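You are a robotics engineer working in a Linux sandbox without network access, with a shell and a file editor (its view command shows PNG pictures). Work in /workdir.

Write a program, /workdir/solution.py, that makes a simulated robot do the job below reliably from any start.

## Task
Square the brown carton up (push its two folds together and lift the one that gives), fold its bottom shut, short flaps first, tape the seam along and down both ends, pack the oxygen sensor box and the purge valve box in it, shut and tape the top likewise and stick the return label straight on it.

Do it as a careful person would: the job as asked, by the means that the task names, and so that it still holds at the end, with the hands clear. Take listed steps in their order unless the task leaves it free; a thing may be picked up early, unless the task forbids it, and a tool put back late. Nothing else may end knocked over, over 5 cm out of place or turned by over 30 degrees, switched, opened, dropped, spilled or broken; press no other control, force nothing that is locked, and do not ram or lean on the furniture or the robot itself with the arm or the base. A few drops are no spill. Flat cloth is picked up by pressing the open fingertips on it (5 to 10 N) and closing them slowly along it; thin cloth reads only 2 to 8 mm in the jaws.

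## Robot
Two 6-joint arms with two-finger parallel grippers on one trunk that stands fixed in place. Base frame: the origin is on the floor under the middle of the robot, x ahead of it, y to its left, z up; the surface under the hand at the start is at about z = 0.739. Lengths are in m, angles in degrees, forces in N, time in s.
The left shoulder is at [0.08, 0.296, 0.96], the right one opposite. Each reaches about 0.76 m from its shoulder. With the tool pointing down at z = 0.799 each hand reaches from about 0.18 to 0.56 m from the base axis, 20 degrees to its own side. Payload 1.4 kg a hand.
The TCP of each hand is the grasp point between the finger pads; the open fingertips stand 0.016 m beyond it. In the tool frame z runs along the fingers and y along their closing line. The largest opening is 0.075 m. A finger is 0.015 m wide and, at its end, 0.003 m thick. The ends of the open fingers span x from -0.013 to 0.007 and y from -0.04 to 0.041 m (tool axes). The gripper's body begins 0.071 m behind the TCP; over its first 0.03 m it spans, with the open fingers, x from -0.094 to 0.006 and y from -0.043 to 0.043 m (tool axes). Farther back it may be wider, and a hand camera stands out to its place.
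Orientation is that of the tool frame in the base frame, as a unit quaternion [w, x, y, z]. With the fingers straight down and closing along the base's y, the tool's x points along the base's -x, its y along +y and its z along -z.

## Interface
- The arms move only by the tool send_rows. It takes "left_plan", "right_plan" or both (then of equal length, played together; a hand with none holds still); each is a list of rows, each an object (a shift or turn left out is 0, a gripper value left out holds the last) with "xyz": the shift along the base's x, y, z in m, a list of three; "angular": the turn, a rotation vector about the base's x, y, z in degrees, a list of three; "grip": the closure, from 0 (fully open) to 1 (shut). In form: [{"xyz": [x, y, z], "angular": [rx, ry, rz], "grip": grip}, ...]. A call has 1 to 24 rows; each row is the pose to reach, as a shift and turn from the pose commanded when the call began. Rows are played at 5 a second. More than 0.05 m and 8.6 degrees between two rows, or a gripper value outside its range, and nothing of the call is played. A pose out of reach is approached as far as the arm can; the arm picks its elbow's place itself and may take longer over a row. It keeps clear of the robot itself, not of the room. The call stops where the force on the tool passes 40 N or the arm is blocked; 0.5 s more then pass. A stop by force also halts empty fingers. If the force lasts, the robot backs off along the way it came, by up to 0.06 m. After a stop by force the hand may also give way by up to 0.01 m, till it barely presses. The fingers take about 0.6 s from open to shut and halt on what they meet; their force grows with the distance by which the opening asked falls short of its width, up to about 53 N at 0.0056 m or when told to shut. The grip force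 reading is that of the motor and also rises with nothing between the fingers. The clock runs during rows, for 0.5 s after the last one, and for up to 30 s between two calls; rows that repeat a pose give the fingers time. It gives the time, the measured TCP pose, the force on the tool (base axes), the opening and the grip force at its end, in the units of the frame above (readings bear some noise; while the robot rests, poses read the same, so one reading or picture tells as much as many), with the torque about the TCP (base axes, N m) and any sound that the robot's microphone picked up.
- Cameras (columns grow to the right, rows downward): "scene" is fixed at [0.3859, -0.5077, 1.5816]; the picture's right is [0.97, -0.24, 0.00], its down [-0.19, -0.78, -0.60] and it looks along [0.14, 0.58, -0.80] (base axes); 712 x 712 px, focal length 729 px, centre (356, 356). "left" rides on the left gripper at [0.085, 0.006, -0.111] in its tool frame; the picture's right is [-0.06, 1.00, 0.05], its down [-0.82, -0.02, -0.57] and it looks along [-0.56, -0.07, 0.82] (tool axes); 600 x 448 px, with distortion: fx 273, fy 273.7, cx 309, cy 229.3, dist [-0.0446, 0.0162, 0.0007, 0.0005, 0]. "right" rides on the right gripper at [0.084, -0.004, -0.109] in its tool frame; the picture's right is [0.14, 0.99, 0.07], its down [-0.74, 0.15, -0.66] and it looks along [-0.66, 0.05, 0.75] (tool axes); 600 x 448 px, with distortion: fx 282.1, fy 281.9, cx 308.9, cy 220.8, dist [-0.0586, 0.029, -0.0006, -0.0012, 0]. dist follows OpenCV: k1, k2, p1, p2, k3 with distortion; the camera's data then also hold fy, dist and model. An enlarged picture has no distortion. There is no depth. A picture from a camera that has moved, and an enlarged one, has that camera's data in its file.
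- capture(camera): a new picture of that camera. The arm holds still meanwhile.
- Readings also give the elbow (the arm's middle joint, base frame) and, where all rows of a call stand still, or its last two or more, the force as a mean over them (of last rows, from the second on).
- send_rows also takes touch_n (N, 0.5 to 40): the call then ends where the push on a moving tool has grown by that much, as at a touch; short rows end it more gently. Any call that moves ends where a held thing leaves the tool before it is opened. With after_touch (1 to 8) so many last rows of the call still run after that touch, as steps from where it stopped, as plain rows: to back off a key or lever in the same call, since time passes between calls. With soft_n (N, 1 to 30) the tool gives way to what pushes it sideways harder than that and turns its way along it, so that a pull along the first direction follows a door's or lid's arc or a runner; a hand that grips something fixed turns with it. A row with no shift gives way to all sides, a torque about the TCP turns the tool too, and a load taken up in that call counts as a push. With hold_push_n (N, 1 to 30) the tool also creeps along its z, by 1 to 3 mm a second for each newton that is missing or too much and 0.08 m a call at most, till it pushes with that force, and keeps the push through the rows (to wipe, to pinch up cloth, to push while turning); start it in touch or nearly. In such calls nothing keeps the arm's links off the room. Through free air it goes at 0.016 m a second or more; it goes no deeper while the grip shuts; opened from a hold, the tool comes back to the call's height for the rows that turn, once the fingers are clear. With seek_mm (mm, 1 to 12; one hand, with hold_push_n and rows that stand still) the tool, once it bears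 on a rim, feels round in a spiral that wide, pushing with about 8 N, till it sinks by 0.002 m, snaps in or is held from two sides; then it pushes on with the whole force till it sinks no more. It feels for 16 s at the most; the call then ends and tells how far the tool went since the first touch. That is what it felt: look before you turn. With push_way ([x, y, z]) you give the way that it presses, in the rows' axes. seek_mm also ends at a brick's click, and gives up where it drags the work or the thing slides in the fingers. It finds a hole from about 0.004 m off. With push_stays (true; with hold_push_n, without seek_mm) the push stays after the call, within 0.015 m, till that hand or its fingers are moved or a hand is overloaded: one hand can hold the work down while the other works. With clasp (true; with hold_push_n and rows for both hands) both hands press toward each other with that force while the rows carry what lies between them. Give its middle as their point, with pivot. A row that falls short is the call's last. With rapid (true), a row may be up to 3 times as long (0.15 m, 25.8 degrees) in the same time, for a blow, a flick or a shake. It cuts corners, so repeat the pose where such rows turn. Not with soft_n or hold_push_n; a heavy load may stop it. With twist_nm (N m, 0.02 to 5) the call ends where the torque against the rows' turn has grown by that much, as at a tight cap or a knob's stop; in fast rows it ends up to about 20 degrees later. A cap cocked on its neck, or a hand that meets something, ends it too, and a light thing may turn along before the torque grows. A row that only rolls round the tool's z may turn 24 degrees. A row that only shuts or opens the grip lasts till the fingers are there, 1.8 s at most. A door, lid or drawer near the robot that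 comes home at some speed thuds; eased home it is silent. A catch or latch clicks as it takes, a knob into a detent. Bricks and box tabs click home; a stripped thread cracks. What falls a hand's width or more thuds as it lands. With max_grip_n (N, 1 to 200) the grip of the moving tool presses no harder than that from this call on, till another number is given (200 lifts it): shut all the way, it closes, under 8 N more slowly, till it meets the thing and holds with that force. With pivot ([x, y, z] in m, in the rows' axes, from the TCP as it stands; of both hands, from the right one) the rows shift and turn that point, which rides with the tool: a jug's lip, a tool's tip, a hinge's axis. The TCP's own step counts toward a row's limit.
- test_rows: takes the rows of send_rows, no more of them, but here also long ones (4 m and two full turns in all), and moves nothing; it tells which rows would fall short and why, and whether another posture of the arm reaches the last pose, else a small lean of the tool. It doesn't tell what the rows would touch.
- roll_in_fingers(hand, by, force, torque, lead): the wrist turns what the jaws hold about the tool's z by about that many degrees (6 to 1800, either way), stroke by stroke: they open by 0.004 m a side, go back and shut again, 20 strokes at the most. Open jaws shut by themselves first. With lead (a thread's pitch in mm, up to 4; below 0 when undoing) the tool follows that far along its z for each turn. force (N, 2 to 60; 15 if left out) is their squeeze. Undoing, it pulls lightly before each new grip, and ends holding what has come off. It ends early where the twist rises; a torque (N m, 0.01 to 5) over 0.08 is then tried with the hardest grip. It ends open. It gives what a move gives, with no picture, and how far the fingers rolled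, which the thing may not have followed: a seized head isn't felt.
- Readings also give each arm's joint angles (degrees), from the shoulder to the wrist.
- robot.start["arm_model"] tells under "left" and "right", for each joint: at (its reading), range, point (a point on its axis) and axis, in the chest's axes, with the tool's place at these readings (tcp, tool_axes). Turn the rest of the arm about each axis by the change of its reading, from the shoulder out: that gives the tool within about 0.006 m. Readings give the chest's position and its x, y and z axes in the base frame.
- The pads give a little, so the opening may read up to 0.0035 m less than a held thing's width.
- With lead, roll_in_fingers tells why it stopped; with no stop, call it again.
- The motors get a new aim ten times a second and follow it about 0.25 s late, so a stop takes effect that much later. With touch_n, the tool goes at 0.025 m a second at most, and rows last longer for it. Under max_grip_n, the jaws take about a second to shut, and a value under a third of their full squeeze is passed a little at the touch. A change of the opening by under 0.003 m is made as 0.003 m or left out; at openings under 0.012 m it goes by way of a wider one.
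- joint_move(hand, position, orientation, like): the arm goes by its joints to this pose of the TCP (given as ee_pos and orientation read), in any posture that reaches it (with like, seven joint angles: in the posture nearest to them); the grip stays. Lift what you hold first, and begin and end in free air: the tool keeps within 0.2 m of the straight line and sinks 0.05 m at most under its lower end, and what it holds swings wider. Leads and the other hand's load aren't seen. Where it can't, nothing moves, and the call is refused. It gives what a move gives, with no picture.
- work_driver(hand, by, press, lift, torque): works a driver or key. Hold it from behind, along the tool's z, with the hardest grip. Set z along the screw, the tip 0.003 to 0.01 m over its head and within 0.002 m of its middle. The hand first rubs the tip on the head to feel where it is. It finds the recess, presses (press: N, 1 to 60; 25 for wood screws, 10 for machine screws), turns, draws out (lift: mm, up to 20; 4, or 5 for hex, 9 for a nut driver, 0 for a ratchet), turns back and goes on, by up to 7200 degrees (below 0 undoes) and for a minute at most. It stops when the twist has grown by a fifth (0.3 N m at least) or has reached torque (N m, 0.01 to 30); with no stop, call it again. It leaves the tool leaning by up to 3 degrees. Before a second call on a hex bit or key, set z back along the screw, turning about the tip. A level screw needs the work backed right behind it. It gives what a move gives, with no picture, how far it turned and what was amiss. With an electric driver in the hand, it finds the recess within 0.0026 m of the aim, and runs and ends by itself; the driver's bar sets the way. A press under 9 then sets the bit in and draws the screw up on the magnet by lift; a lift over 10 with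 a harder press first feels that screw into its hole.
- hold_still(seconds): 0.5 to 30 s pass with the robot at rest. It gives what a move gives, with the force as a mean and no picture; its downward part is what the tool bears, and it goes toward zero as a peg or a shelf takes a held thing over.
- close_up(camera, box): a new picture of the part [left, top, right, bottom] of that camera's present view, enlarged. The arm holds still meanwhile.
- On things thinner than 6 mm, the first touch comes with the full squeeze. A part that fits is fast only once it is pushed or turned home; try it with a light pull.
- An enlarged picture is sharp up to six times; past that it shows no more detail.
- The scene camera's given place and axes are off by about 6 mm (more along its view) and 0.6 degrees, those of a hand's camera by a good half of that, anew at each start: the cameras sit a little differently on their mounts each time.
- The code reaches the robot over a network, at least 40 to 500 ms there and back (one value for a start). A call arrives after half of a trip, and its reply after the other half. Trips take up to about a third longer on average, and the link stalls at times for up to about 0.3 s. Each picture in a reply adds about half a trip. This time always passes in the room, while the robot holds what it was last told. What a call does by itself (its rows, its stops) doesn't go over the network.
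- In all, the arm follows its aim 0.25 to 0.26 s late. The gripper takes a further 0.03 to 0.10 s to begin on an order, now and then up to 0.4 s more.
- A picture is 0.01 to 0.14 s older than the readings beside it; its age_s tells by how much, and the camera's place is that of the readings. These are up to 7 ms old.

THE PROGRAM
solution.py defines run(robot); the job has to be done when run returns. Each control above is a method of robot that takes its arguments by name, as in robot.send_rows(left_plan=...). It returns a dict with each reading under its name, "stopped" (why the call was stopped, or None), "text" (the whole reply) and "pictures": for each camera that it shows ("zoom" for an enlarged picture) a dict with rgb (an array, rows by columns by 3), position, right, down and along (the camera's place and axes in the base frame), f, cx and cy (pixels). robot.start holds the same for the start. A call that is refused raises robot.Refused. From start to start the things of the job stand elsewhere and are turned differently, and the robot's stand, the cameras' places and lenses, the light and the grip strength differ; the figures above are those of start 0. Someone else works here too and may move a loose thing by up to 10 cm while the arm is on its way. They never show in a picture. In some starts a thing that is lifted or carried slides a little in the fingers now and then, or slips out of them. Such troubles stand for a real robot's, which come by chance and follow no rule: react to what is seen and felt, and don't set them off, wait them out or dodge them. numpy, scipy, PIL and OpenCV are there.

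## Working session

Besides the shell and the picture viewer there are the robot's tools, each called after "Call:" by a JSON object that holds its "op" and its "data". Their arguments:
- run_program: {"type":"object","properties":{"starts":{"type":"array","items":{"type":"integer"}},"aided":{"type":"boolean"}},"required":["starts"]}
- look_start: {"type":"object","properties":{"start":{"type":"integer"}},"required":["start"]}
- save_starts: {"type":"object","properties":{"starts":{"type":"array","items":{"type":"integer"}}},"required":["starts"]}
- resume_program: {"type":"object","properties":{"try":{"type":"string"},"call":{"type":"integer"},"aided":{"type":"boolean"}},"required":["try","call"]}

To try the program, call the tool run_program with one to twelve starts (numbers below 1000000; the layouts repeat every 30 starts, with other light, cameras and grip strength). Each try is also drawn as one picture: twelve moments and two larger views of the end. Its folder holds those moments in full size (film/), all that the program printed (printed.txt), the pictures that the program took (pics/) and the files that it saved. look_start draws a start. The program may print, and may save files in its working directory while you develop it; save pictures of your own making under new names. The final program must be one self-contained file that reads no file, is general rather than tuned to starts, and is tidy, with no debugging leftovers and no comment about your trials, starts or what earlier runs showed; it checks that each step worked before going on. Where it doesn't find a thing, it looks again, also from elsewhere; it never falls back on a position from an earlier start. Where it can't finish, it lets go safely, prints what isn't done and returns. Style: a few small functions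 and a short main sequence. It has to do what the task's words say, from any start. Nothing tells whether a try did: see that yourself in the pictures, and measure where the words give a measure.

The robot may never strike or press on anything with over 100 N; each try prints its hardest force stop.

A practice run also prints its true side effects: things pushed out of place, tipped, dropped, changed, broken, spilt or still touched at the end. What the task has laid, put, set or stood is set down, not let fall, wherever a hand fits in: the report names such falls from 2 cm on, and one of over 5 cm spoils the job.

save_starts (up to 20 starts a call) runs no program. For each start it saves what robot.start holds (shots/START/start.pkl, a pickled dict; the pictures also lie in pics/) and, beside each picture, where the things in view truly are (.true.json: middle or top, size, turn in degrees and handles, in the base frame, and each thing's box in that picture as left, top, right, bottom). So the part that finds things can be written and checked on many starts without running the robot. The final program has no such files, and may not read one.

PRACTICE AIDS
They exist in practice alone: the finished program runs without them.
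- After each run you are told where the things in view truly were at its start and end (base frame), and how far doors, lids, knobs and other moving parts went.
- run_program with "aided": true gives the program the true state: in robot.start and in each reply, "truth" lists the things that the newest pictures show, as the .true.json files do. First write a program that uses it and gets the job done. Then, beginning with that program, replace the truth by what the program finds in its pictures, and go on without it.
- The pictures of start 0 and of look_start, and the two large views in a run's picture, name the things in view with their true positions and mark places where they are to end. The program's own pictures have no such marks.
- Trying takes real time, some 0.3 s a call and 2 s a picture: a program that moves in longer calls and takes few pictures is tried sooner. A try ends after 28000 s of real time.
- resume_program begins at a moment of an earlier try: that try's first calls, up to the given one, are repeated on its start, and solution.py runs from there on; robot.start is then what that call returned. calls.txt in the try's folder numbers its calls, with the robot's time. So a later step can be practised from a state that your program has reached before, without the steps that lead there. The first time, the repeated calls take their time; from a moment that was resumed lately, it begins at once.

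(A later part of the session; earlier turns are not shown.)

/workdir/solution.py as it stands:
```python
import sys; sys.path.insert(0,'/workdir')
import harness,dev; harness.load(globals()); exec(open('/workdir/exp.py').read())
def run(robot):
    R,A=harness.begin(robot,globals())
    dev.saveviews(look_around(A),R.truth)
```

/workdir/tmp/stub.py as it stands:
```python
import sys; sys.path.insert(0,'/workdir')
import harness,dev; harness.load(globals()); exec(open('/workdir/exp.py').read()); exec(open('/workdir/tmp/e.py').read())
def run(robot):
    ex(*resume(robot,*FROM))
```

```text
truly, at the start (base frame, m): brown carton middle [0.528, -0.239, 0.752], turned -83.0 degrees; oxygen sensor box middle [0.398, -0.013, 0.769], turned -153.0 degrees; brown carton inside top [0.484, -0.245, 0.838], turned -83.0 degrees; purge valve box middle [0.518, 0.046, 0.773], turned 82.0 degrees; return label middle [0.635, 0.063, 0.825], turned -91.0 degrees; brown carton left bottom flap middle [0.434, -0.216, 0.758], turned to 0.0 degrees (shut 90.0, open 0.0); brown carton front bottom flap middle [0.435, -0.252, 0.752], turned to 0.0 degrees (shut 90.0, open 0.0); brown carton left wall middle [0.524, -0.205, 0.758], turned to 2.0 degrees (shut 90.0, open 0.0); brown carton back bottom flap middle [0.457, -0.42, 0.761], turned to 0.0 degrees (shut 90.0, open 0.0); brown carton back wall middle [0.55, -0.408, 0.761], turned to 178.0 degrees (shut 90.0, open 0.0); brown carton left top flap middle [0.613, -0.193, 0.758], turned to 0.0 degrees (shut 90.0, open 0.0); brown carton front top flap middle [0.621, -0.227, 0.752], turned to 0.0 degrees (shut 90.0, open 0.0); brown carton back top flap middle [0.643, -0.396, 0.761], turned to 0.0 degrees (shut 90.0, open 0.0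)
truly, at the end (base frame, m): brown carton middle [0.528, -0.239, 0.752], turned -83.0 degrees; oxygen sensor box middle [0.398, -0.013, 0.769], turned -153.0 degrees; brown carton inside top [0.484, -0.245, 0.838], turned -83.0 degrees; purge valve box middle [0.518, 0.046, 0.773], turned 82.0 degrees; return label middle [0.635, 0.063, 0.825], turned -91.0 degrees; brown carton back bottom flap middle [0.457, -0.42, 0.761], turned to 0.0 degrees (shut 90.0, open 0.0); brown carton front bottom flap middle [0.435, -0.252, 0.752], turned to 0.0 degrees (shut 90.0, open 0.0); brown carton left bottom flap middle [0.434, -0.216, 0.758], turned to 0.0 degrees (shut 90.0, open 0.0); brown carton right bottom flap middle [0.466, -0.454, 0.755], turned to -0.0 degrees (shut 90.0, open 0.0); brown carton back wall middle [0.55, -0.408, 0.761], turned to 178.0 degrees (shut 90.0, open 0.0); brown carton left wall middle [0.524, -0.205, 0.758], turned to 2.0 degrees (shut 90.0, open 0.0); brown carton back top flap middle [0.643, -0.396, 0.761], turned to 0.0 degrees (shut 90.0, open 0.0); red tape gun middle [0.54, -0.612, 0.779], turned 7.0 degrees; brown carton front top flap middle [0.621, -0.227, 0.752], turned to 0.0 degrees (shut 90.0, open 0.0); brown carton left top flap middle [0.613, -0.193, 0.758], turned to 0.0 degrees (shut 90.0, open 0.0)
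truly, parts that move: brown carton left bottom flap turns from 90 (shut) to 0 (open) degrees: 0 at the start, 0 to 0 on the way, 0 at the end; brown carton front bottom flap turns from 90 (shut) to 0 (open) degrees: 0 at the start, 0 to 0 on the way, 0 at the end; brown carton left wall turns from 90 (shut) to 0 (open) degrees: 2 at the start, 2 to 2 on the way, 2 at the end; brown carton back bottom flap turns from 90 (shut) to 0 (open) degrees: 0 at the start, 0 to 0 on the way, 0 at the end; brown carton back wall turns from 90 (shut) to 0 (open) degrees: 178 at the start, 178 to 178 on the way, 178 at the end; brown carton left top flap turns from 90 (shut) to 0 (open) degrees: 0 at the start, 0 to 0 on the way, 0 at the end; brown carton front top flap turns from 90 (shut) to 0 (open) degrees: 0 at the start, 0 to 0 on the way, 0 at the end; brown carton back top flap turns from 90 (shut) to 0 (open) degrees: 0 at the start, 0 to 0 on the way, 0 at the end

start 10: the program ran to its end; ended at 38 s after 24 calls; force stops 0; side effects: none; picture: runs/082_start10/film.png
truly, at the start (base frame, m): brown carton middle [0.459, -0.231, 0.748], turned -85.0 degrees; oxygen sensor box middle [0.446, -0.045, 0.765], turned -180.0 degrees; brown carton inside top [0.415, -0.235, 0.834], turned -85.0 degrees; purge valve box middle [0.488, 0.073, 0.768], turned 153.0 degrees; return label middle [0.615, -0.02, 0.821], turned -111.0 degrees; brown carton front bottom flap middle [0.366, -0.24, 0.748], turned to 0.0 degrees (shut 90.0, open 0.0); brown carton left bottom flap middle [0.366, -0.204, 0.754], turned to 0.0 degrees (shut 90.0, open 0.0); brown carton back bottom flap middle [0.381, -0.409, 0.757], turned to 0.0 degrees (shut 90.0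, open 0.0); brown carton left wall middle [0.456, -0.196, 0.754], turned to 2.0 degrees (shut 90.0, open 0.0); brown carton back wall middle [0.474, -0.4, 0.757], turned to 178.0 degrees (shut 90.0, open 0.0); brown carton left top flap middle [0.545, -0.188, 0.754], turned to 0.0 degrees (shut 90.0, open 0.0); brown carton front top flap middle [0.553, -0.223, 0.748], turned to 0.0 degrees (shut 90.0, open 0.0); brown carton back top flap middle [0.568, -0.392, 0.757], turned to 0.0 degrees (shut 90.0, open 0.0); red tape gun middle [0.43, -0.628, 0.775], turned 7.0 degrees
truly, at the end (base frame, m): brown carton middle [0.459, -0.231, 0.748], turned -85.0 degrees; oxygen sensor box middle [0.446, -0.045, 0.765], turned -180.0 degrees; brown carton inside top [0.415, -0.235, 0.834], turned -85.0 degrees; purge valve box middle [0.488, 0.073, 0.768], turned 153.0 degrees; return label middle [0.615, -0.02, 0.821], turned -111.0 degrees; brown carton back bottom flap middle [0.381, -0.409, 0.757], turned to 0.0 degrees (shut 90.0, open 0.0); brown carton front bottom flap middle [0.366, -0.24, 0.748], turned to 0.0 degrees (shut 90.0, open 0.0); brown carton left bottom flap middle [0.366, -0.204, 0.754], turned to 0.0 degrees (shut 90.0, open 0.0); brown carton back wall middle [0.474, -0.4, 0.757], turned to 178.0 degrees (shut 90.0, open 0.0); brown carton left wall middle [0.456, -0.196, 0.754], turned to 2.0 degrees (shut 90.0, open 0.0); brown carton back top flap middle [0.568, -0.392, 0.757], turned to 0.0 degrees (shut 90.0, open 0.0); red tape gun middle [0.43, -0.628, 0.775], turned 7.0 degrees; brown carton front top flap middle [0.553, -0.223, 0.748], turned to 0.0 degrees (shut 90.0, open 0.0); brown carton left top flap middle [0.545, -0.188, 0.754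], turned to 0.0 degrees (shut 90.0, open 0.0)
truly, parts that move: brown carton front bottom flap turns from 90 (shut) to 0 (open) degrees: 0 at the start, 0 to 0 on the way, 0 at the end; brown carton left bottom flap turns from 90 (shut) to 0 (open) degrees: 0 at the start, 0 to 0 on the way, 0 at the end; brown carton back bottom flap turns from 90 (shut) to 0 (open) degrees: 0 at the start, 0 to 0 on the way, 0 at the end; brown carton left wall turns from 90 (shut) to 0 (open) degrees: 2 at the start, 2 to 2 on the way, 2 at the end; brown carton back wall turns from 90 (shut) to 0 (open) degrees: 178 at the start, 178 to 178 on the way, 178 at the end; brown carton left top flap turns from 90 (shut) to 0 (open) degrees: 0 at the start, 0 to 0 on the way, 0 at the end; brown carton front top flap turns from 90 (shut) to 0 (open) degrees: 0 at the start, 0 to 0 on the way, 0 at the end; brown carton back top flap turns from 90 (shut) to 0 (open) degrees: 0 at the start, 0 to 0 on the way, 0 at the end

start 11: the program ran to its end; ended at 31 s after 24 calls; force stops 0; side effects: none; picture: runs/082_start11/film.png
truly, at the start (base frame, m): brown carton middle [0.537, -0.267, 0.742], turned -120.0 degrees; oxygen sensor box middle [0.442, 0.027, 0.758], turned -111.0 degrees; brown carton inside top [0.499, -0.245, 0.829], turned -120.0 degrees; purge valve box middle [0.577, 0.016, 0.761], turned -10.0 degrees; return label middle [0.705, -0.026, 0.815], turned -104.0 degrees; brown carton back bottom flap middle [0.371, -0.367, 0.752], turned to 0.0 degrees (shut 90.0, open 0.0); brown carton front bottom flap middle [0.456, -0.22, 0.742], turned to 0.0 degrees (shut 90.0, open 0.0); brown carton left bottom flap middle [0.477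, -0.192, 0.749], turned to 0.0 degrees (shut 90.0, open 0.0); brown carton back wall middle [0.452, -0.414, 0.752], turned to 178.0 degrees (shut 90.0, open 0.0); brown carton left wall middle [0.555, -0.237, 0.749], turned to 2.0 degrees (shut 90.0, open 0.0); brown carton back top flap middle [0.533, -0.462, 0.752], turned to 0.0 degrees (shut 90.0, open 0.0); brown carton front top flap middle [0.618, -0.315, 0.742], turned to 0.0 degrees (shut 90.0, open 0.0); brown carton left top flap middle [0.633, -0.282, 0.749], turned to 0.0 degrees (shut 90.0, open 0.0)
truly, at the end (base frame, m): brown carton middle [0.537, -0.267, 0.742], turned -120.0 degrees; oxygen sensor box middle [0.442, 0.027, 0.758], turned -111.0 degrees; brown carton inside top [0.499, -0.245, 0.829], turned -120.0 degrees; purge valve box middle [0.577, 0.016, 0.761], turned -10.0 degrees; return label middle [0.705, -0.026, 0.815], turned -104.0 degrees; brown carton back bottom flap middle [0.371, -0.367, 0.752], turned to 0.0 degrees (shut 90.0, open 0.0); brown carton right bottom flap middle [0.357, -0.4, 0.745], turned to -0.0 degrees (shut 90.0, open 0.0); brown carton back wall middle [0.452, -0.414, 0.752], turned to 178.0 degrees (shut 90.0, open 0.0); brown carton front bottom flap middle [0.456, -0.22, 0.742], turned to 0.0 degrees (shut 90.0, open 0.0); brown carton left bottom flap middle [0.477, -0.192, 0.749], turned to 0.0 degrees (shut 90.0, open 0.0); brown carton back top flap middle [0.533, -0.462, 0.752], turned to 0.0 degrees (shut 90.0, open 0.0); brown carton left wall middle [0.555, -0.237, 0.749], turned to 2.0 degrees (shut 90.0, open 0.0); brown carton front top flap middle [0.618, -0.315, 0.742], turned to 0.0 degrees (shut 90.0, open 0.0); brown carton left top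 flap middle [0.633, -0.282, 0.749], turned to 0.0 degrees (shut 90.0, open 0.0); red tape gun middle [0.46, -0.661, 0.769], turned -55.0 degrees
truly, parts that move: brown carton back bottom flap turns from 90 (shut) to 0 (open) degrees: 0 at the start, 0 to 0 on the way, 0 at the end; brown carton front bottom flap turns from 90 (shut) to 0 (open) degrees: 0 at the start, 0 to 0 on the way, 0 at the end; brown carton left bottom flap turns from 90 (shut) to 0 (open) degrees: 0 at the start, 0 to 0 on the way, 0 at the end; brown carton back wall turns from 90 (shut) to 0 (open) degrees: 178 at the start, 178 to 178 on the way, 178 at the end; brown carton left wall turns from 90 (shut) to 0 (open) degrees: 2 at the start, 2 to 2 on the way, 2 at the end; brown carton back top flap turns from 90 (shut) to 0 (open) degrees: 0 at the start, 0 to 0 on the way, 0 at the end; brown carton front top flap turns from 90 (shut) to 0 (open) degrees: 0 at the start, 0 to 0 on the way, 0 at the end; brown carton left top flap turns from 90 (shut) to 0 (open) degrees: 0 at the start, 0 to 0 on the way, 0 at the end

start 14: the program ran to its end; ended at 31 s after 24 calls; force stops 0; side effects: none; picture: runs/082_start14/film.png
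truly, at the start (base frame, m): brown carton middle [0.369, -0.229, 0.737], turned -82.0 degrees; oxygen sensor box middle [0.351, -0.006, 0.754], turned -41.0 degrees; brown carton inside top [0.324, -0.235, 0.824], turned -82.0 degrees; purge valve box middle [0.347, 0.118, 0.758], turned -25.0 degrees; return label middle [0.475, 0.109, 0.81], turned -82.0 degrees; brown carton left wall middle [0.364, -0.194, 0.744], turned to 2.0 degrees (shut 90.0, open 0.0); brown carton back wall middle [0.391, -0.397, 0.747], turned to 178.0 degrees (shut 90.0, open 0.0); brown carton front bottom flap middle [0.276, -0.241, 0.737], turned to 0.0 degrees (shut 90.0, open 0.0); brown carton left bottom flap middle [0.275, -0.206, 0.744], turned to 0.0 degrees (shut 90.0, open 0.0); brown carton back bottom flap middle [0.298, -0.41, 0.747], turned to 0.0 degrees (shut 90.0, open 0.0); brown carton front top flap middle [0.462, -0.216, 0.737], turned to 0.0 degrees (shut 90.0, open 0.0); brown carton left top flap middle [0.453, -0.182, 0.744], turned to 0.0 degrees (shut 90.0, open 0.0); brown carton back top flap middle [0.484, -0.384, 0.747], turned to 0.0 degrees (shut 90.0, open 0.0); brown carton right wall middle [0.396, -0.432, 0.74], turned to 2.0 degrees (shut 90.0, open 0.0); brown carton right bottom flap middle [0.307, -0.444, 0.74], turned to -0.0 degrees (shut 90.0, open 0.0); brown carton right top flap middle [0.485, -0.42, 0.74], turned to -0.0 degrees (shut 90.0, open 0.0)
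truly, at the end (base frame, m): brown carton middle [0.369, -0.229, 0.737], turned -82.0 degrees; oxygen sensor box middle [0.351, -0.006, 0.754], turned -41.0 degrees; brown carton inside top [0.324, -0.235, 0.824], turned -82.0 degrees; purge valve box middle [0.347, 0.118, 0.758], turned -25.0 degrees; return label middle [0.475, 0.109, 0.81], turned -82.0 degrees; brown carton back bottom flap middle [0.298, -0.41, 0.747], turned to 0.0 degrees (shut 90.0, open 0.0); brown carton right bottom flap middle [0.307, -0.444, 0.74], turned to -0.0 degrees (shut 90.0, open 0.0); brown carton back wall middle [0.391, -0.397, 0.747], turned to 178.0 degrees (shut 90.0, open 0.0); brown carton front bottom flap middle [0.276, -0.241, 0.737], turned to 0.0 degrees (shut 90.0, open 0.0); brown carton left bottom flap middle [0.275, -0.206, 0.744], turned to 0.0 degrees (shut 90.0, open 0.0); brown carton right wall middle [0.396, -0.432, 0.74], turned to 2.0 degrees (shut 90.0, open 0.0); brown carton left wall middle [0.364, -0.194, 0.744], turned to 2.0 degrees (shut 90.0, open 0.0); brown carton back top flap middle [0.484, -0.384, 0.747], turned to 0.0 degrees (shut 90.0, open 0.0); brown carton right top flap middle [0.485, -0.42, 0.74], turned to -0.0 degrees (shut 90.0, open 0.0); label feeder middle [0.501, 0.113, 0.773], turned -82.0 degrees; brown carton front top flap middle [0.462, -0.216, 0.737], turned to 0.0 degrees (shut 90.0, open 0.0)
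truly, parts that move: brown carton left wall turns from 90 (shut) to 0 (open) degrees: 2 at the start, 2 to 2 on the way, 2 at the end; brown carton back wall turns from 90 (shut) to 0 (open) degrees: 178 at the start, 178 to 178 on the way, 178 at the end; brown carton front bottom flap turns from 90 (shut) to 0 (open) degrees: 0 at the start, 0 to 0 on the way, 0 at the end; brown carton left bottom flap turns from 90 (shut) to 0 (open) degrees: 0 at the start, 0 to 0 on the way, 0 at the end; brown carton back bottom flap turns from 90 (shut) to 0 (open) degrees: 0 at the start, 0 to 0 on the way, 0 at the end; brown carton front top flap turns from 90 (shut) to 0 (open) degrees: 0 at the start, 0 to 0 on the way, 0 at the end; brown carton left top flap turns from 90 (shut) to 0 (open) degrees: 0 at the start, 0 to 0 on the way, 0 at the end; brown carton back top flap turns from 90 (shut) to 0 (open) degrees: 0 at the start, 0 to 0 on the way, 0 at the end

start 15: the program ran to its end; ended at 34 s after 24 calls; force stops 0; side effects: none; picture: runs/082_start15/film.png
truly, at the start (base frame, m): brown carton middle [0.438, -0.138, 0.736], turned -101.0 degrees; oxygen sensor box middle [0.516, 0.062, 0.752], turned -79.0 degrees; brown carton inside top [0.394, -0.129, 0.822], turned -101.0 degrees; purge valve box middle [0.51, 0.274, 0.755], turned -134.0 degrees; return label middle [0.66, 0.144, 0.809], turned -92.0 degrees; brown carton front bottom flap middle [0.346, -0.119, 0.736], turned to 0.0 degrees (shut 90.0, open 0.0); brown carton left bottom flap middle [0.357, -0.086, 0.742], turned to 0.0 degrees (shut 90.0, open 0.0); brown carton back bottom flap middle [0.313, -0.286, 0.745], turned to 0.0 degrees (shut 90.0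, open 0.0); brown carton left wall middle [0.445, -0.103, 0.742], turned to 2.0 degrees (shut 90.0, open 0.0); brown carton right bottom flap middle [0.31, -0.321, 0.739], turned to -0.0 degrees (shut 90.0, open 0.0); brown carton back wall middle [0.405, -0.304, 0.745], turned to 178.0 degrees (shut 90.0, open 0.0); brown carton right wall middle [0.398, -0.339, 0.739], turned to 2.0 degrees (shut 90.0, open 0.0); brown carton left top flap middle [0.533, -0.121, 0.742], turned to 0.0 degrees (shut 90.0, open 0.0); brown carton front top flap middle [0.53, -0.156, 0.736], turned to 0.0 degrees (shut 90.0, open 0.0); brown carton back top flap middle [0.497, -0.323, 0.745], turned to 0.0 degrees (shut 90.0, open 0.0); brown carton right top flap middle [0.487, -0.356, 0.739], turned to -0.0 degrees (shut 90.0, open 0.0)
truly, at the end (base frame, m): brown carton middle [0.438, -0.138, 0.736], turned -101.0 degrees; oxygen sensor box middle [0.516, 0.062, 0.752], turned -79.0 degrees; brown carton inside top [0.394, -0.129, 0.822], turned -101.0 degrees; purge valve box middle [0.51, 0.274, 0.755], turned -134.0 degrees; return label middle [0.66, 0.144, 0.809], turned -92.0 degrees; brown carton back bottom flap middle [0.313, -0.286, 0.745], turned to 0.0 degrees (shut 90.0, open 0.0); brown carton right bottom flap middle [0.31, -0.321, 0.739], turned to -0.0 degrees (shut 90.0, open 0.0); brown carton back wall middle [0.405, -0.304, 0.745], turned to 178.0 degrees (shut 90.0, open 0.0); brown carton right wall middle [0.398, -0.339, 0.739], turned to 2.0 degrees (shut 90.0, open 0.0); brown carton right top flap middle [0.487, -0.356, 0.739], turned to -0.0 degrees (shut 90.0, open 0.0); brown carton back top flap middle [0.497, -0.323, 0.745], turned to 0.0 degrees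 (shut 90.0, open 0.0); brown carton front bottom flap middle [0.346, -0.119, 0.736], turned to 0.0 degrees (shut 90.0, open 0.0); brown carton left bottom flap middle [0.357, -0.086, 0.742], turned to 0.0 degrees (shut 90.0, open 0.0); red tape gun middle [0.487, -0.572, 0.763], turned 54.0 degrees; brown carton left wall middle [0.445, -0.103, 0.742], turned to 2.0 degrees (shut 90.0, open 0.0); brown carton front top flap middle [0.53, -0.156, 0.736], turned to 0.0 degrees (shut 90.0, open 0.0)
truly, parts that move: brown carton front bottom flap turns from 90 (shut) to 0 (open) degrees: 0 at the start, 0 to 0 on the way, 0 at the end; brown carton left bottom flap turns from 90 (shut) to 0 (open) degrees: 0 at the start, 0 to 0 on the way, 0 at the end; brown carton back bottom flap turns from 90 (shut) to 0 (open) degrees: 0 at the start, 0 to 0 on the way, 0 at the end; brown carton left wall turns from 90 (shut) to 0 (open) degrees: 2 at the start, 2 to 2 on the way, 2 at the end; brown carton right bottom flap turns from 90 (shut) to 0 (open) degrees: -0 at the start, -0 to -0 on the way, -0 at the end; brown carton back wall turns from 90 (shut) to 0 (open) degrees: 178 at the start, 178 to 178 on the way, 178 at the end; brown carton right wall turns from 90 (shut) to 0 (open) degrees: 2 at the start, 2 to 2 on the way, 2 at the end; brown carton left top flap turns from 90 (shut) to 0 (open) degrees: 0 at the start, 0 to 0 on the way, 0 at the end

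start 18: the program ran to its end; ended at 33 s after 24 calls; force stops 0; side effects: none; picture: runs/082_start18/film.png
truly, at the start (base frame, m): brown carton middle [0.405, -0.146, 0.739], turned -97.0 degrees; oxygen sensor box middle [0.511, 0.16, 0.754], turned -89.0 degrees; brown carton inside top [0.361, -0.141, 0.826], turned -97.0 degrees; purge valve box middle [0.424, 0.205, 0.757], turned -94.0 degrees; return label middle [0.633, 0.066, 0.812], turned -65.0 degrees; brown carton front bottom flap middle [0.312, -0.135, 0.739], turned to 0.0 degrees (shut 90.0, open 0.0); brown carton left bottom flap middle [0.32, -0.1, 0.746], turned to 0.0 degrees (shut 90.0, open 0.0); brown carton back bottom flap middle [0.292, -0.303, 0.749], turned to 0.0 degrees (shut 90.0, open 0.0); brown carton left wall middle [0.409, -0.111, 0.746], turned to 2.0 degrees (shut 90.0, open 0.0); brown carton back wall middle [0.385, -0.315, 0.749], turned to 178.0 degrees (shut 90.0, open 0.0); brown carton right bottom flap middle [0.291, -0.339, 0.742], turned to -0.0 degrees (shut 90.0, open 0.0); brown carton right wall middle [0.38, -0.35, 0.742], turned to 2.0 degrees (shut 90.0, open 0.0); brown carton front top flap middle [0.498, -0.157, 0.739], turned to 0.0 degrees (shut 90.0, open 0.0); brown carton left top flap middle [0.499, -0.122, 0.746], turned to 0.0 degrees (shut 90.0, open 0.0); brown carton back top flap middle [0.478, -0.326, 0.749], turned to 0.0 degrees (shut 90.0, open 0.0); brown carton right top flap middle [0.47, -0.36, 0.742], turned to -0.0 degrees (shut 90.0, open 0.0)
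truly, at the end (base frame, m): brown carton middle [0.405, -0.146, 0.739], turned -97.0 degrees; oxygen sensor box middle [0.511, 0.16, 0.754], turned -89.0 degrees; brown carton inside top [0.361, -0.141, 0.826], turned -97.0 degrees; purge valve box middle [0.424, 0.205, 0.757], turned -94.0 degrees; return label middle [0.633, 0.066, 0.812], turned -65.0 degrees; brown carton back bottom flap middle [0.292, -0.303, 0.749], turned to 0.0 degrees (shut 90.0, open 0.0); brown carton right bottom flap middle [0.291, -0.339, 0.742], turned to -0.0 degrees (shut 90.0, open 0.0); brown carton back wall middle [0.385, -0.315, 0.749], turned to 178.0 degrees (shut 90.0, open 0.0); brown carton right wall middle [0.38, -0.35, 0.742], turned to 2.0 degrees (shut 90.0, open 0.0); brown carton right top flap middle [0.47, -0.36, 0.742], turned to -0.0 degrees (shut 90.0, open 0.0); brown carton back top flap middle [0.478, -0.326, 0.749], turned to 0.0 degrees (shut 90.0, open 0.0); brown carton front bottom flap middle [0.312, -0.135, 0.739], turned to 0.0 degrees (shut 90.0, open 0.0); brown carton left bottom flap middle [0.32, -0.1, 0.746], turned to 0.0 degrees (shut 90.0, open 0.0); red tape gun middle [0.485, -0.555, 0.766], turned 30.0 degrees; brown carton left wall middle [0.409, -0.111, 0.746], turned to 2.0 degrees (shut 90.0, open 0.0); brown carton front top flap middle [0.498, -0.157, 0.739], turned to 0.0 degrees (shut 90.0, open 0.0)
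truly, parts that move: brown carton front bottom flap turns from 90 (shut) to 0 (open) degrees: 0 at the start, 0 to 0 on the way, 0 at the end; brown carton left bottom flap turns from 90 (shut) to 0 (open) degrees: 0 at the start, 0 to 0 on the way, 0 at the end; brown carton back bottom flap turns from 90 (shut) to 0 (open) degrees: 0 at the start, 0 to 0 on the way, 0 at the end; brown carton left wall turns from 90 (shut) to 0 (open) degrees: 2 at the start, 2 to 2 on the way, 2 at the end; brown carton back wall turns from 90 (shut) to 0 (open) degrees: 178 at the start, 178 to 178 on the way, 178 at the end; brown carton right bottom flap turns from 90 (shut) to 0 (open) degrees: -0 at the start, -0 to -0 on the way, -0 at the end; brown carton right wall turns from 90 (shut) to 0 (open) degrees: 2 at the start, 2 to 2 on the way, 2 at the end; brown carton front top flap turns from 90 (shut) to 0 (open) degrees: 0 at the start, 0 to 0 on the way, 0 at the end
```

```bash
cd /workdir && cp tmp/stub.py solution.py && ls && wc -l src/*.py && cat src/a_geom.py src/b_arm.py
```

```text
__pycache__
dev.py
dry.py
exp.py
harness.py
lg.py
off.py
pics
runs
sheet.py
shots
solution.py
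src
start0
tmp
v.sh
  121 src/a_geom.py
  230 src/b_arm.py
   55 src/c2_shapes.py
  127 src/c_camera.py
   18 src/d_survey.py
  108 src/e_fit.py
  103 src/f_plan.py
   91 src/g_bench.py
   95 src/h_turn.py
  137 src/i_flaps.py
   90 src/j_tape.py
   75 src/k_pack.py
 1250 total
import numpy as np
import cv2
from scipy.optimize import least_squares
from scipy.spatial.transform import Rotation

HANDS = ("left", "right")
X, Y, Z = np.eye(3)


class Failed(Exception):
    """A step of the job could not be done."""


# ------------------------------------- geometry (for single items and for stacks)

def vec(*values):
    return np.stack(np.broadcast_arrays(*values), axis=-1).astype(float)


def length(v):
    return np.linalg.norm(v, axis=-1)


def unit(v):
    return np.asarray(v, float) / length(v)[..., None]


def sind(degrees):
    return np.sin(np.radians(degrees))


def cosd(degrees):
    return np.cos(np.radians(degrees))


def angle_of(y, x):
    return np.degrees(np.arctan2(y, x))


def heading(v):
    return angle_of(v[..., 1], v[..., 0])


def wrap(degrees, period=360.0):
    return (degrees + period / 2) % period - period / 2


def from_turn(turn):
    turn = np.radians(np.asarray(turn, float))
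    return Rotation.from_rotvec(turn.reshape(-1, 3)).as_matrix().reshape(turn.shape + (3,))


def turn_of(R):
    return np.degrees(Rotation.from_matrix(R.reshape(-1, 3, 3)).as_rotvec()).reshape(R.shape[:-1])


def rot(axis, degrees):
    return from_turn(unit(axis) * np.asarray(degrees, float)[..., None])


def pose(p=(0, 0, 0), R=np.eye(3)):
    T = np.zeros(np.broadcast_shapes(np.shape(p)[:-1], R.shape[:-2]) + (4, 4))
    T[..., :3, :3], T[..., :3, 3], T[..., 3, 3] = R, p, 1
    return T


def turned(axis, degrees):
    return pose(R=rot(axis, degrees))


def inv(T):
    return np.linalg.inv(T)


def apply(T, points):
    """One pose on any points, or a stack of poses on one point."""
    return np.asarray(points, float) @ np.swapaxes(T[..., :3, :3], -1, -2) + T[..., :3, 3]


def shifted(T, shift):
    return pose(shift) @ T


def difference(T, origin):
    return np.r_[T[:3, 3] - origin[:3, 3], turn_of(T[:3, :3] @ origin[:3, :3].T)]


def blend(A, B, share):
    step = share * difference(B, A)
    return pose(A[:3, 3] + step[:3], from_turn(step[3:]) @ A[:3, :3])


def aim(fingers, camera_side):
    """Tool axes with z along `fingers` and x as near to `camera_side` as that allows."""
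    y = unit(np.cross(fingers, camera_side))
    z = np.broadcast_to(unit(fingers), y.shape)
    return np.stack([np.cross(y, z), y, z], axis=-1)


def fit(misses, start, spread, scales, guess=None):
    """Least squares that shrug off outliers, coarse to fine; `spread` tells how far `start` may be off."""
    x, spread = np.array(start if guess is None else guess, float), np.asarray(spread, float)
    for scale in scales:
        miss = misses(x)
        slope = np.column_stack([(misses(x + step) - miss) * 1e3 for step in np.diag(spread * 1e-3)])
        weight = 1 / (scale ** 2 + miss ** 2)
        normal = slope.T @ (slope * weight[:, None]) + np.eye(len(x))
        x -= spread * np.linalg.solve(normal, slope.T @ (miss * weight) + (x - start) / spread)
    return x


def search(cost, low, high, count=300, rounds=7):
    """The values between two bounds that cost least: tried at random, then ever closer around the best."""
    dice, low, high = np.random.default_rng(0), np.array(low, float), np.array(high, float)
    tried = dice.uniform(low, high, (2 * count, len(low)))
    for k in range(rounds):
        costs = cost(tried)
        best = tried[np.argsort(costs)[:12]]
        scatter = dice.normal(size=(count, len(low))) * (high - low) * 0.14 * 0.65 ** k * dice.uniform(0.3, 1, (count, 1))
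        tried = np.r_[best, np.clip(best[dice.integers(12, size=count)] + scatter, low, high)]
    return best[0], costs.min()


# ---------------------------------------------------------------- kinematics

SIDE = {"left": 1.0, "right": -1.0}
OTHER = {"left": "right", "right": "left"}
SHOULDER_AHEAD, UPPER_ARM, FOREARM, WRIST_LINK = 0.02, 0.264, vec(0.245, 0, 0.06), 0.074
WRIST_TO_TCP = vec(0.044, 0, 0.1663)
FINGER_END = vec(0, 0, 0.016)
TOOL_AT_ZERO = np.column_stack([-Z, Y, X])
JOINT_AXES = (Z, Y, Y, Y, -Z, X)
JOINT_LOW, JOINT_HIGH = vec(-148, -88, 2, -88, -88, -118), vec(173, 118, 175, 88, 88, 118)
LINK_MASSES = ((1, 1.4, (0, 0, 0.13)), (2, 1.0, (0.12, 0, 0.05)), (3, 0.45, (0.06, 0, 0.03)),
               (4, 0.4, (0.03, 0, 0)), (6, 0.65, (-0.03, 0, -0.09)))
JOINT_STIFFNESS = np.radians(vec(78, 78, 78, 10.5, 10.5, 10.5))


def arm_foot(hand):
    return vec(0.06, 0.3 * SIDE[hand], 0.96)


def link_frames(hand, q):
    """Frames at the six joints and at the TCP; q is counted alike on both arms."""
    frames = [pose(arm_foot(hand))]
    shifts = (0 * X, SHOULDER_AHEAD * X, UPPER_ARM * Z, FOREARM, WRIST_LINK * X, 0 * X)
    for shift, axis, angle in zip(shifts, JOINT_AXES, np.moveaxis(q - vec(0, 0, 90, 0, 0, 0), -1, 0)):
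        frames.append(frames[-1] @ pose(shift, rot(axis, angle)))
    return frames[1:] + [frames[-1] @ pose(TOOL_AT_ZERO @ WRIST_TO_TCP, TOOL_AT_ZERO)]


def tool_pose(hand, q):
    return link_frames(hand, q)[-1]


def solve_joints(hand, T):
    """Joint angles for a tool pose, and the degrees left to the nearest limit (below 0: out of reach)."""
    wrist = apply(T, -WRIST_TO_TCP) - arm_foot(hand)
    yaw = heading(wrist)
    R = rot(Z, -yaw) @ T[..., :3, :3] @ TOOL_AT_ZERO.T
    pitch = wrap(angle_of(-R[..., 2, 0], R[..., 0, 0]) - 60) + 60
    swing = -np.degrees(np.arcsin(np.clip(R[..., 1, 0], -1, 1)))
    roll = angle_of(-R[..., 1, 2], R[..., 1, 1])
    out = length(wrist[..., :2]) - SHOULDER_AHEAD - WRIST_LINK * cosd(pitch)
    up = wrist[..., 2] + WRIST_LINK * sind(pitch)
    span, fore = np.hypot(out, up), length(FOREARM)
    bend = np.degrees(np.arccos(np.clip((span ** 2 - UPPER_ARM ** 2 - fore ** 2) / (2 * UPPER_ARM * fore), -1, 1)))
    lean = angle_of(out, up) - angle_of(fore * sind(bend), UPPER_ARM + fore * cosd(bend))
    elbow = bend + angle_of(FOREARM[2], FOREARM[0])
    q = vec(yaw, lean, elbow, pitch + 90 - lean - elbow, swing, roll)
    return q, np.minimum(np.minimum(q - JOINT_LOW, JOINT_HIGH - q).min(-1), (UPPER_ARM + fore - 0.002 - span) * 500)


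def within_reach(hand, T):
    """The pose itself, or the nearest one that keeps the joints off their limits."""
    q, spare = solve_joints(hand, T)
    if spare >= 1:
        return T
    low, high = np.maximum(JOINT_LOW + 1.5, vec(-180, -180, 29, -180, -180, -180)), JOINT_HIGH - 1.5

    def miss(joints):
        return difference(tool_pose(hand, joints), T) * vec(1000, 1000, 1000, 0.5, 0.5, 0.5)

    return tool_pose(hand, least_squares(miss, np.clip(q, low + 1, high - 1), bounds=(low, high), xtol=1e-4).x)


def joint_torques(frames, point, force, link=5):
    """What a force at a point of a link does to the joints before it."""
    axes = np.array([F[:3, :3] @ axis for F, axis in zip(frames, JOINT_AXES)])
    levers = point - np.array([F[:3, 3] for F in frames[:6]])
    return np.sum(np.cross(levers, force) * axes, axis=1) * (np.arange(6) <= link)


def weight_torques(frames):
    return sum(joint_torques(frames, apply(frames[link], at), -9.81 * mass * Z, link) for link, mass, at in LINK_MASSES)


def joint_give(load, way):
    """Degrees by which the links lie off their motors: they sag under load and have some play."""
    return (vec(0.04, 0.045, 0.01, 0.2, 0.25, 0.6) * load + vec(0, 0, 0, 0.08, 0.15, 0.03) * np.tanh(load / 0.05)
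            - vec(0.18, 0.04, 0, 0, 0.04, 0.03) * way)


def joint_lag(load, way):
    """Degrees by which friction keeps the motors behind their aim."""
    return way * (vec(0.25, 0.23, 0.48, 0.18, 0.44, 0.4) + vec(0, 0.055, 0, 0.22, 0, 0) * abs(load)) \
        - vec(0, 0.018, 0.008, 0, 0, 0) * load


def read_joints(reply, hand):
    a, s = reply[hand + "_joint angles"], -SIDE[hand]
    return vec(s * a[0], a[1], a[3], a[4], s * (a[5] - 90), s * a[6])


def read_pose(reply, hand):
    w, x, y, z = reply[hand + "_orientation"]
    return pose(reply[hand + "_ee_pos"], Rotation.from_quat([x, y, z, w]).as_matrix())


def camera_pose(picture):
    axes = np.column_stack([picture[axis] for axis in ("right", "down", "along")])
    return pose(picture["position"], Rotation.from_matrix(axes).as_matrix())


# -------------------------------------------------------------------- motion

def too_long(step):
    return length(step[:3]) > 0.0495 or length(step[3:]) > 8.55


class Arm:
    """What is known of one arm: its errors, where it is meant to be and what it was told."""

    def __init__(self, hand, reply):
        self.hand, self.zero, self.eye, self.stand = hand, np.zeros(6), np.eye(4), np.eye(4)
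        self.way, self.trim, self.push = np.zeros(6), np.zeros(6), np.zeros(3)
        self.told = self.goal = read_pose(reply, hand)
        self.mount, self.unsure = np.eye(4), False
        self.carry()
        self.note(reply)

    def carry(self, weight=0.0, middle=FINGER_END, end=FINGER_END, balls=()):
        """Tells what the hand holds, in the tool's frame: its weight, its working end and its shape."""
        self.weight, self.middle, self.end, self.held = weight, middle, end, balls

    def burden(self, frames):
        return joint_torques(frames, apply(frames[6], self.middle), -self.weight * Z) \
            + joint_torques(frames, apply(frames[6], self.end), -self.push)

    def note(self, reply):
        self.read = read_pose(reply, self.hand)
        self.force, self.width = np.array(reply[self.hand + "_wrist_force"]), reply[self.hand + "_grip_width"]

    def joints(self):
        """The links' true angles, but for the errors of their zeros."""
        q = solve_joints(self.hand, self.read)[0]
        frames = link_frames(self.hand, q)
        return q + joint_give(weight_torques(frames) + self.burden(frames), self.way)

    def at(self):
        return self.stand @ tool_pose(self.hand, self.joints() + self.zero)

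    def tip(self):
        return apply(self.at(), self.end)

    def order_for(self, T, push):
        """The pose to ask for, so that the hand truly gets to T and pushes with that force there."""
        q, before = (solve_joints(self.hand, inv(self.stand) @ place)[0] for place in (T, self.goal))
        frames = link_frames(self.hand, q)
        self.way = np.clip(self.way + (q - before) / 0.12, -1, 1)
        self.goal, self.push = T, push
        burden = self.burden(frames)
        load = weight_torques(frames) + burden
        motors = q - self.zero - joint_give(load, self.way) + joint_lag(load, self.way) - burden / JOINT_STIFFNESS + self.trim
        return within_reach(self.hand, tool_pose(self.hand, motors))


class Arms(dict):
    """Moves the hands through true poses in the base frame."""

    def __init__(self, robot):
        super().__init__({hand: Arm(hand, robot.start) for hand in HANDS})
        self.robot = robot

    def play(self, waiting, grips, options):
        """Sends rows of ordered poses; gives the reason if that was stopped."""
        hands = list(waiting[0])
        while waiting:
            origin = {hand: self[hand].told for hand in hands}
            plans, last = {hand: [] for hand in hands}, {hand: np.zeros(6) for hand in hands}
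            while waiting and all(len(plans[hand]) < 24 and length(last[hand][3:]) < 160 for hand in hands):
                row = {hand: difference(T, origin[hand]) for hand, T in waiting[0].items()}
                if any(too_long(row[hand] - last[hand]) for hand in hands):
                    waiting.insert(0, {hand: blend(self[hand].told, T, 0.5) for hand, T in waiting[0].items()})
                    continue
                for hand, T in waiting.pop(0).items():
                    self[hand].told, last[hand] = T, row[hand]
                    closure = {"grip": float(grips[hand])} if grips and hand in grips else {}
                    plans[hand].append({"xyz": row[hand][:3].tolist(), "angular": row[hand][3:].tolist(), **closure})
            self.reply = self.robot.send_rows(**{hand + "_plan": rows for hand, rows in plans.items()}, **options)
            before = {hand: arm.read for hand, arm in self.items()}
            for arm in self.values():
                arm.note(self.reply)
            stopped = self.reply["stopped"] or ("out of reach" if "out of reach" in self.reply["text"] else None)
            if stopped:
                for hand in HANDS if self.reply["stopped"] else hands:
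                    arm = self[hand]
                    arm.told, arm.push = arm.read if hand in hands else before[hand], np.zeros(3)
                    arm.goal, arm.unsure = arm.at(), True
                return stopped
        return None

    def move(self, speed=0.15, spin=38.0, grips=None, push=None, left=None, right=None, **options):
        """Moves one hand or both through poses, in straight lines and in step with each other."""
        goals = {hand: [goal] if isinstance(goal, np.ndarray) else list(goal)
                 for hand, goal in zip(HANDS, (left, right)) if goal is not None}
        paths = {hand: [self[hand].goal] for hand in goals}
        for k in range(max(len(goal) for goal in goals.values())):
            legs = {hand: (paths[hand][-1], goal[min(k, len(goal) - 1)]) for hand, goal in goals.items()}
            gaps = [difference(B, A) for A, B in legs.values()]
            seconds = max(max(length(gap[:3]) / speed, length(gap[3:]) / spin) for gap in gaps)
            steps = max(1, int(np.ceil(5 * seconds - 1e-6)))
            for hand, (A, B) in legs.items():
                paths[hand] += [blend(A, B, (i + 1) / steps) for i in range(steps)]
        orders = {}
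        for hand, path in paths.items():
            forces = np.linspace(self[hand].push, (push or {}).get(hand, np.zeros(3)), len(path))
            orders[hand] = [self[hand].order_for(T, force) for T, force in zip(path[1:], forces[1:])]
        return self.play([dict(zip(orders, row)) for row in zip(*orders.values())], grips, options)

    def settle(self, hand):
        """In free air: takes out the offset that a stop may have left between the orders and the arm."""
        arm = self[hand]
        miss = difference(arm.at(), arm.goal)
        if arm.unsure:
            arm.unsure = False
            arm.told = pose(arm.told[:3, 3] + miss[:3], from_turn(miss[3:]) @ arm.told[:3, :3])
            note("settle", hand, 1000 * length(miss[:3]))
            self.move(**{hand: [arm.goal] * 2})

    def swing(self, grips=None, **goals):
        """Goes to poses through free air, turning all joints evenly."""
        ends = {hand: [solve_joints(hand, T)[0] for T in (self[hand].goal, goal)] for hand, goal in goals.items()}
        steps = max(2, int(max(np.abs(b - a).max() for a, b in ends.values()) / 20) + 1)
        return self.move(0.22, 40, grips, **{
            hand: [tool_pose(hand, a + (b - a) * i / steps) for i in range(1, steps)] + [goals[hand]]
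            for hand, (a, b) in ends.items()})

    def grip(self, hand, closure, **options):
        self.play([{hand: self[hand].told}], {hand: closure}, options)
        return self[hand].width
```

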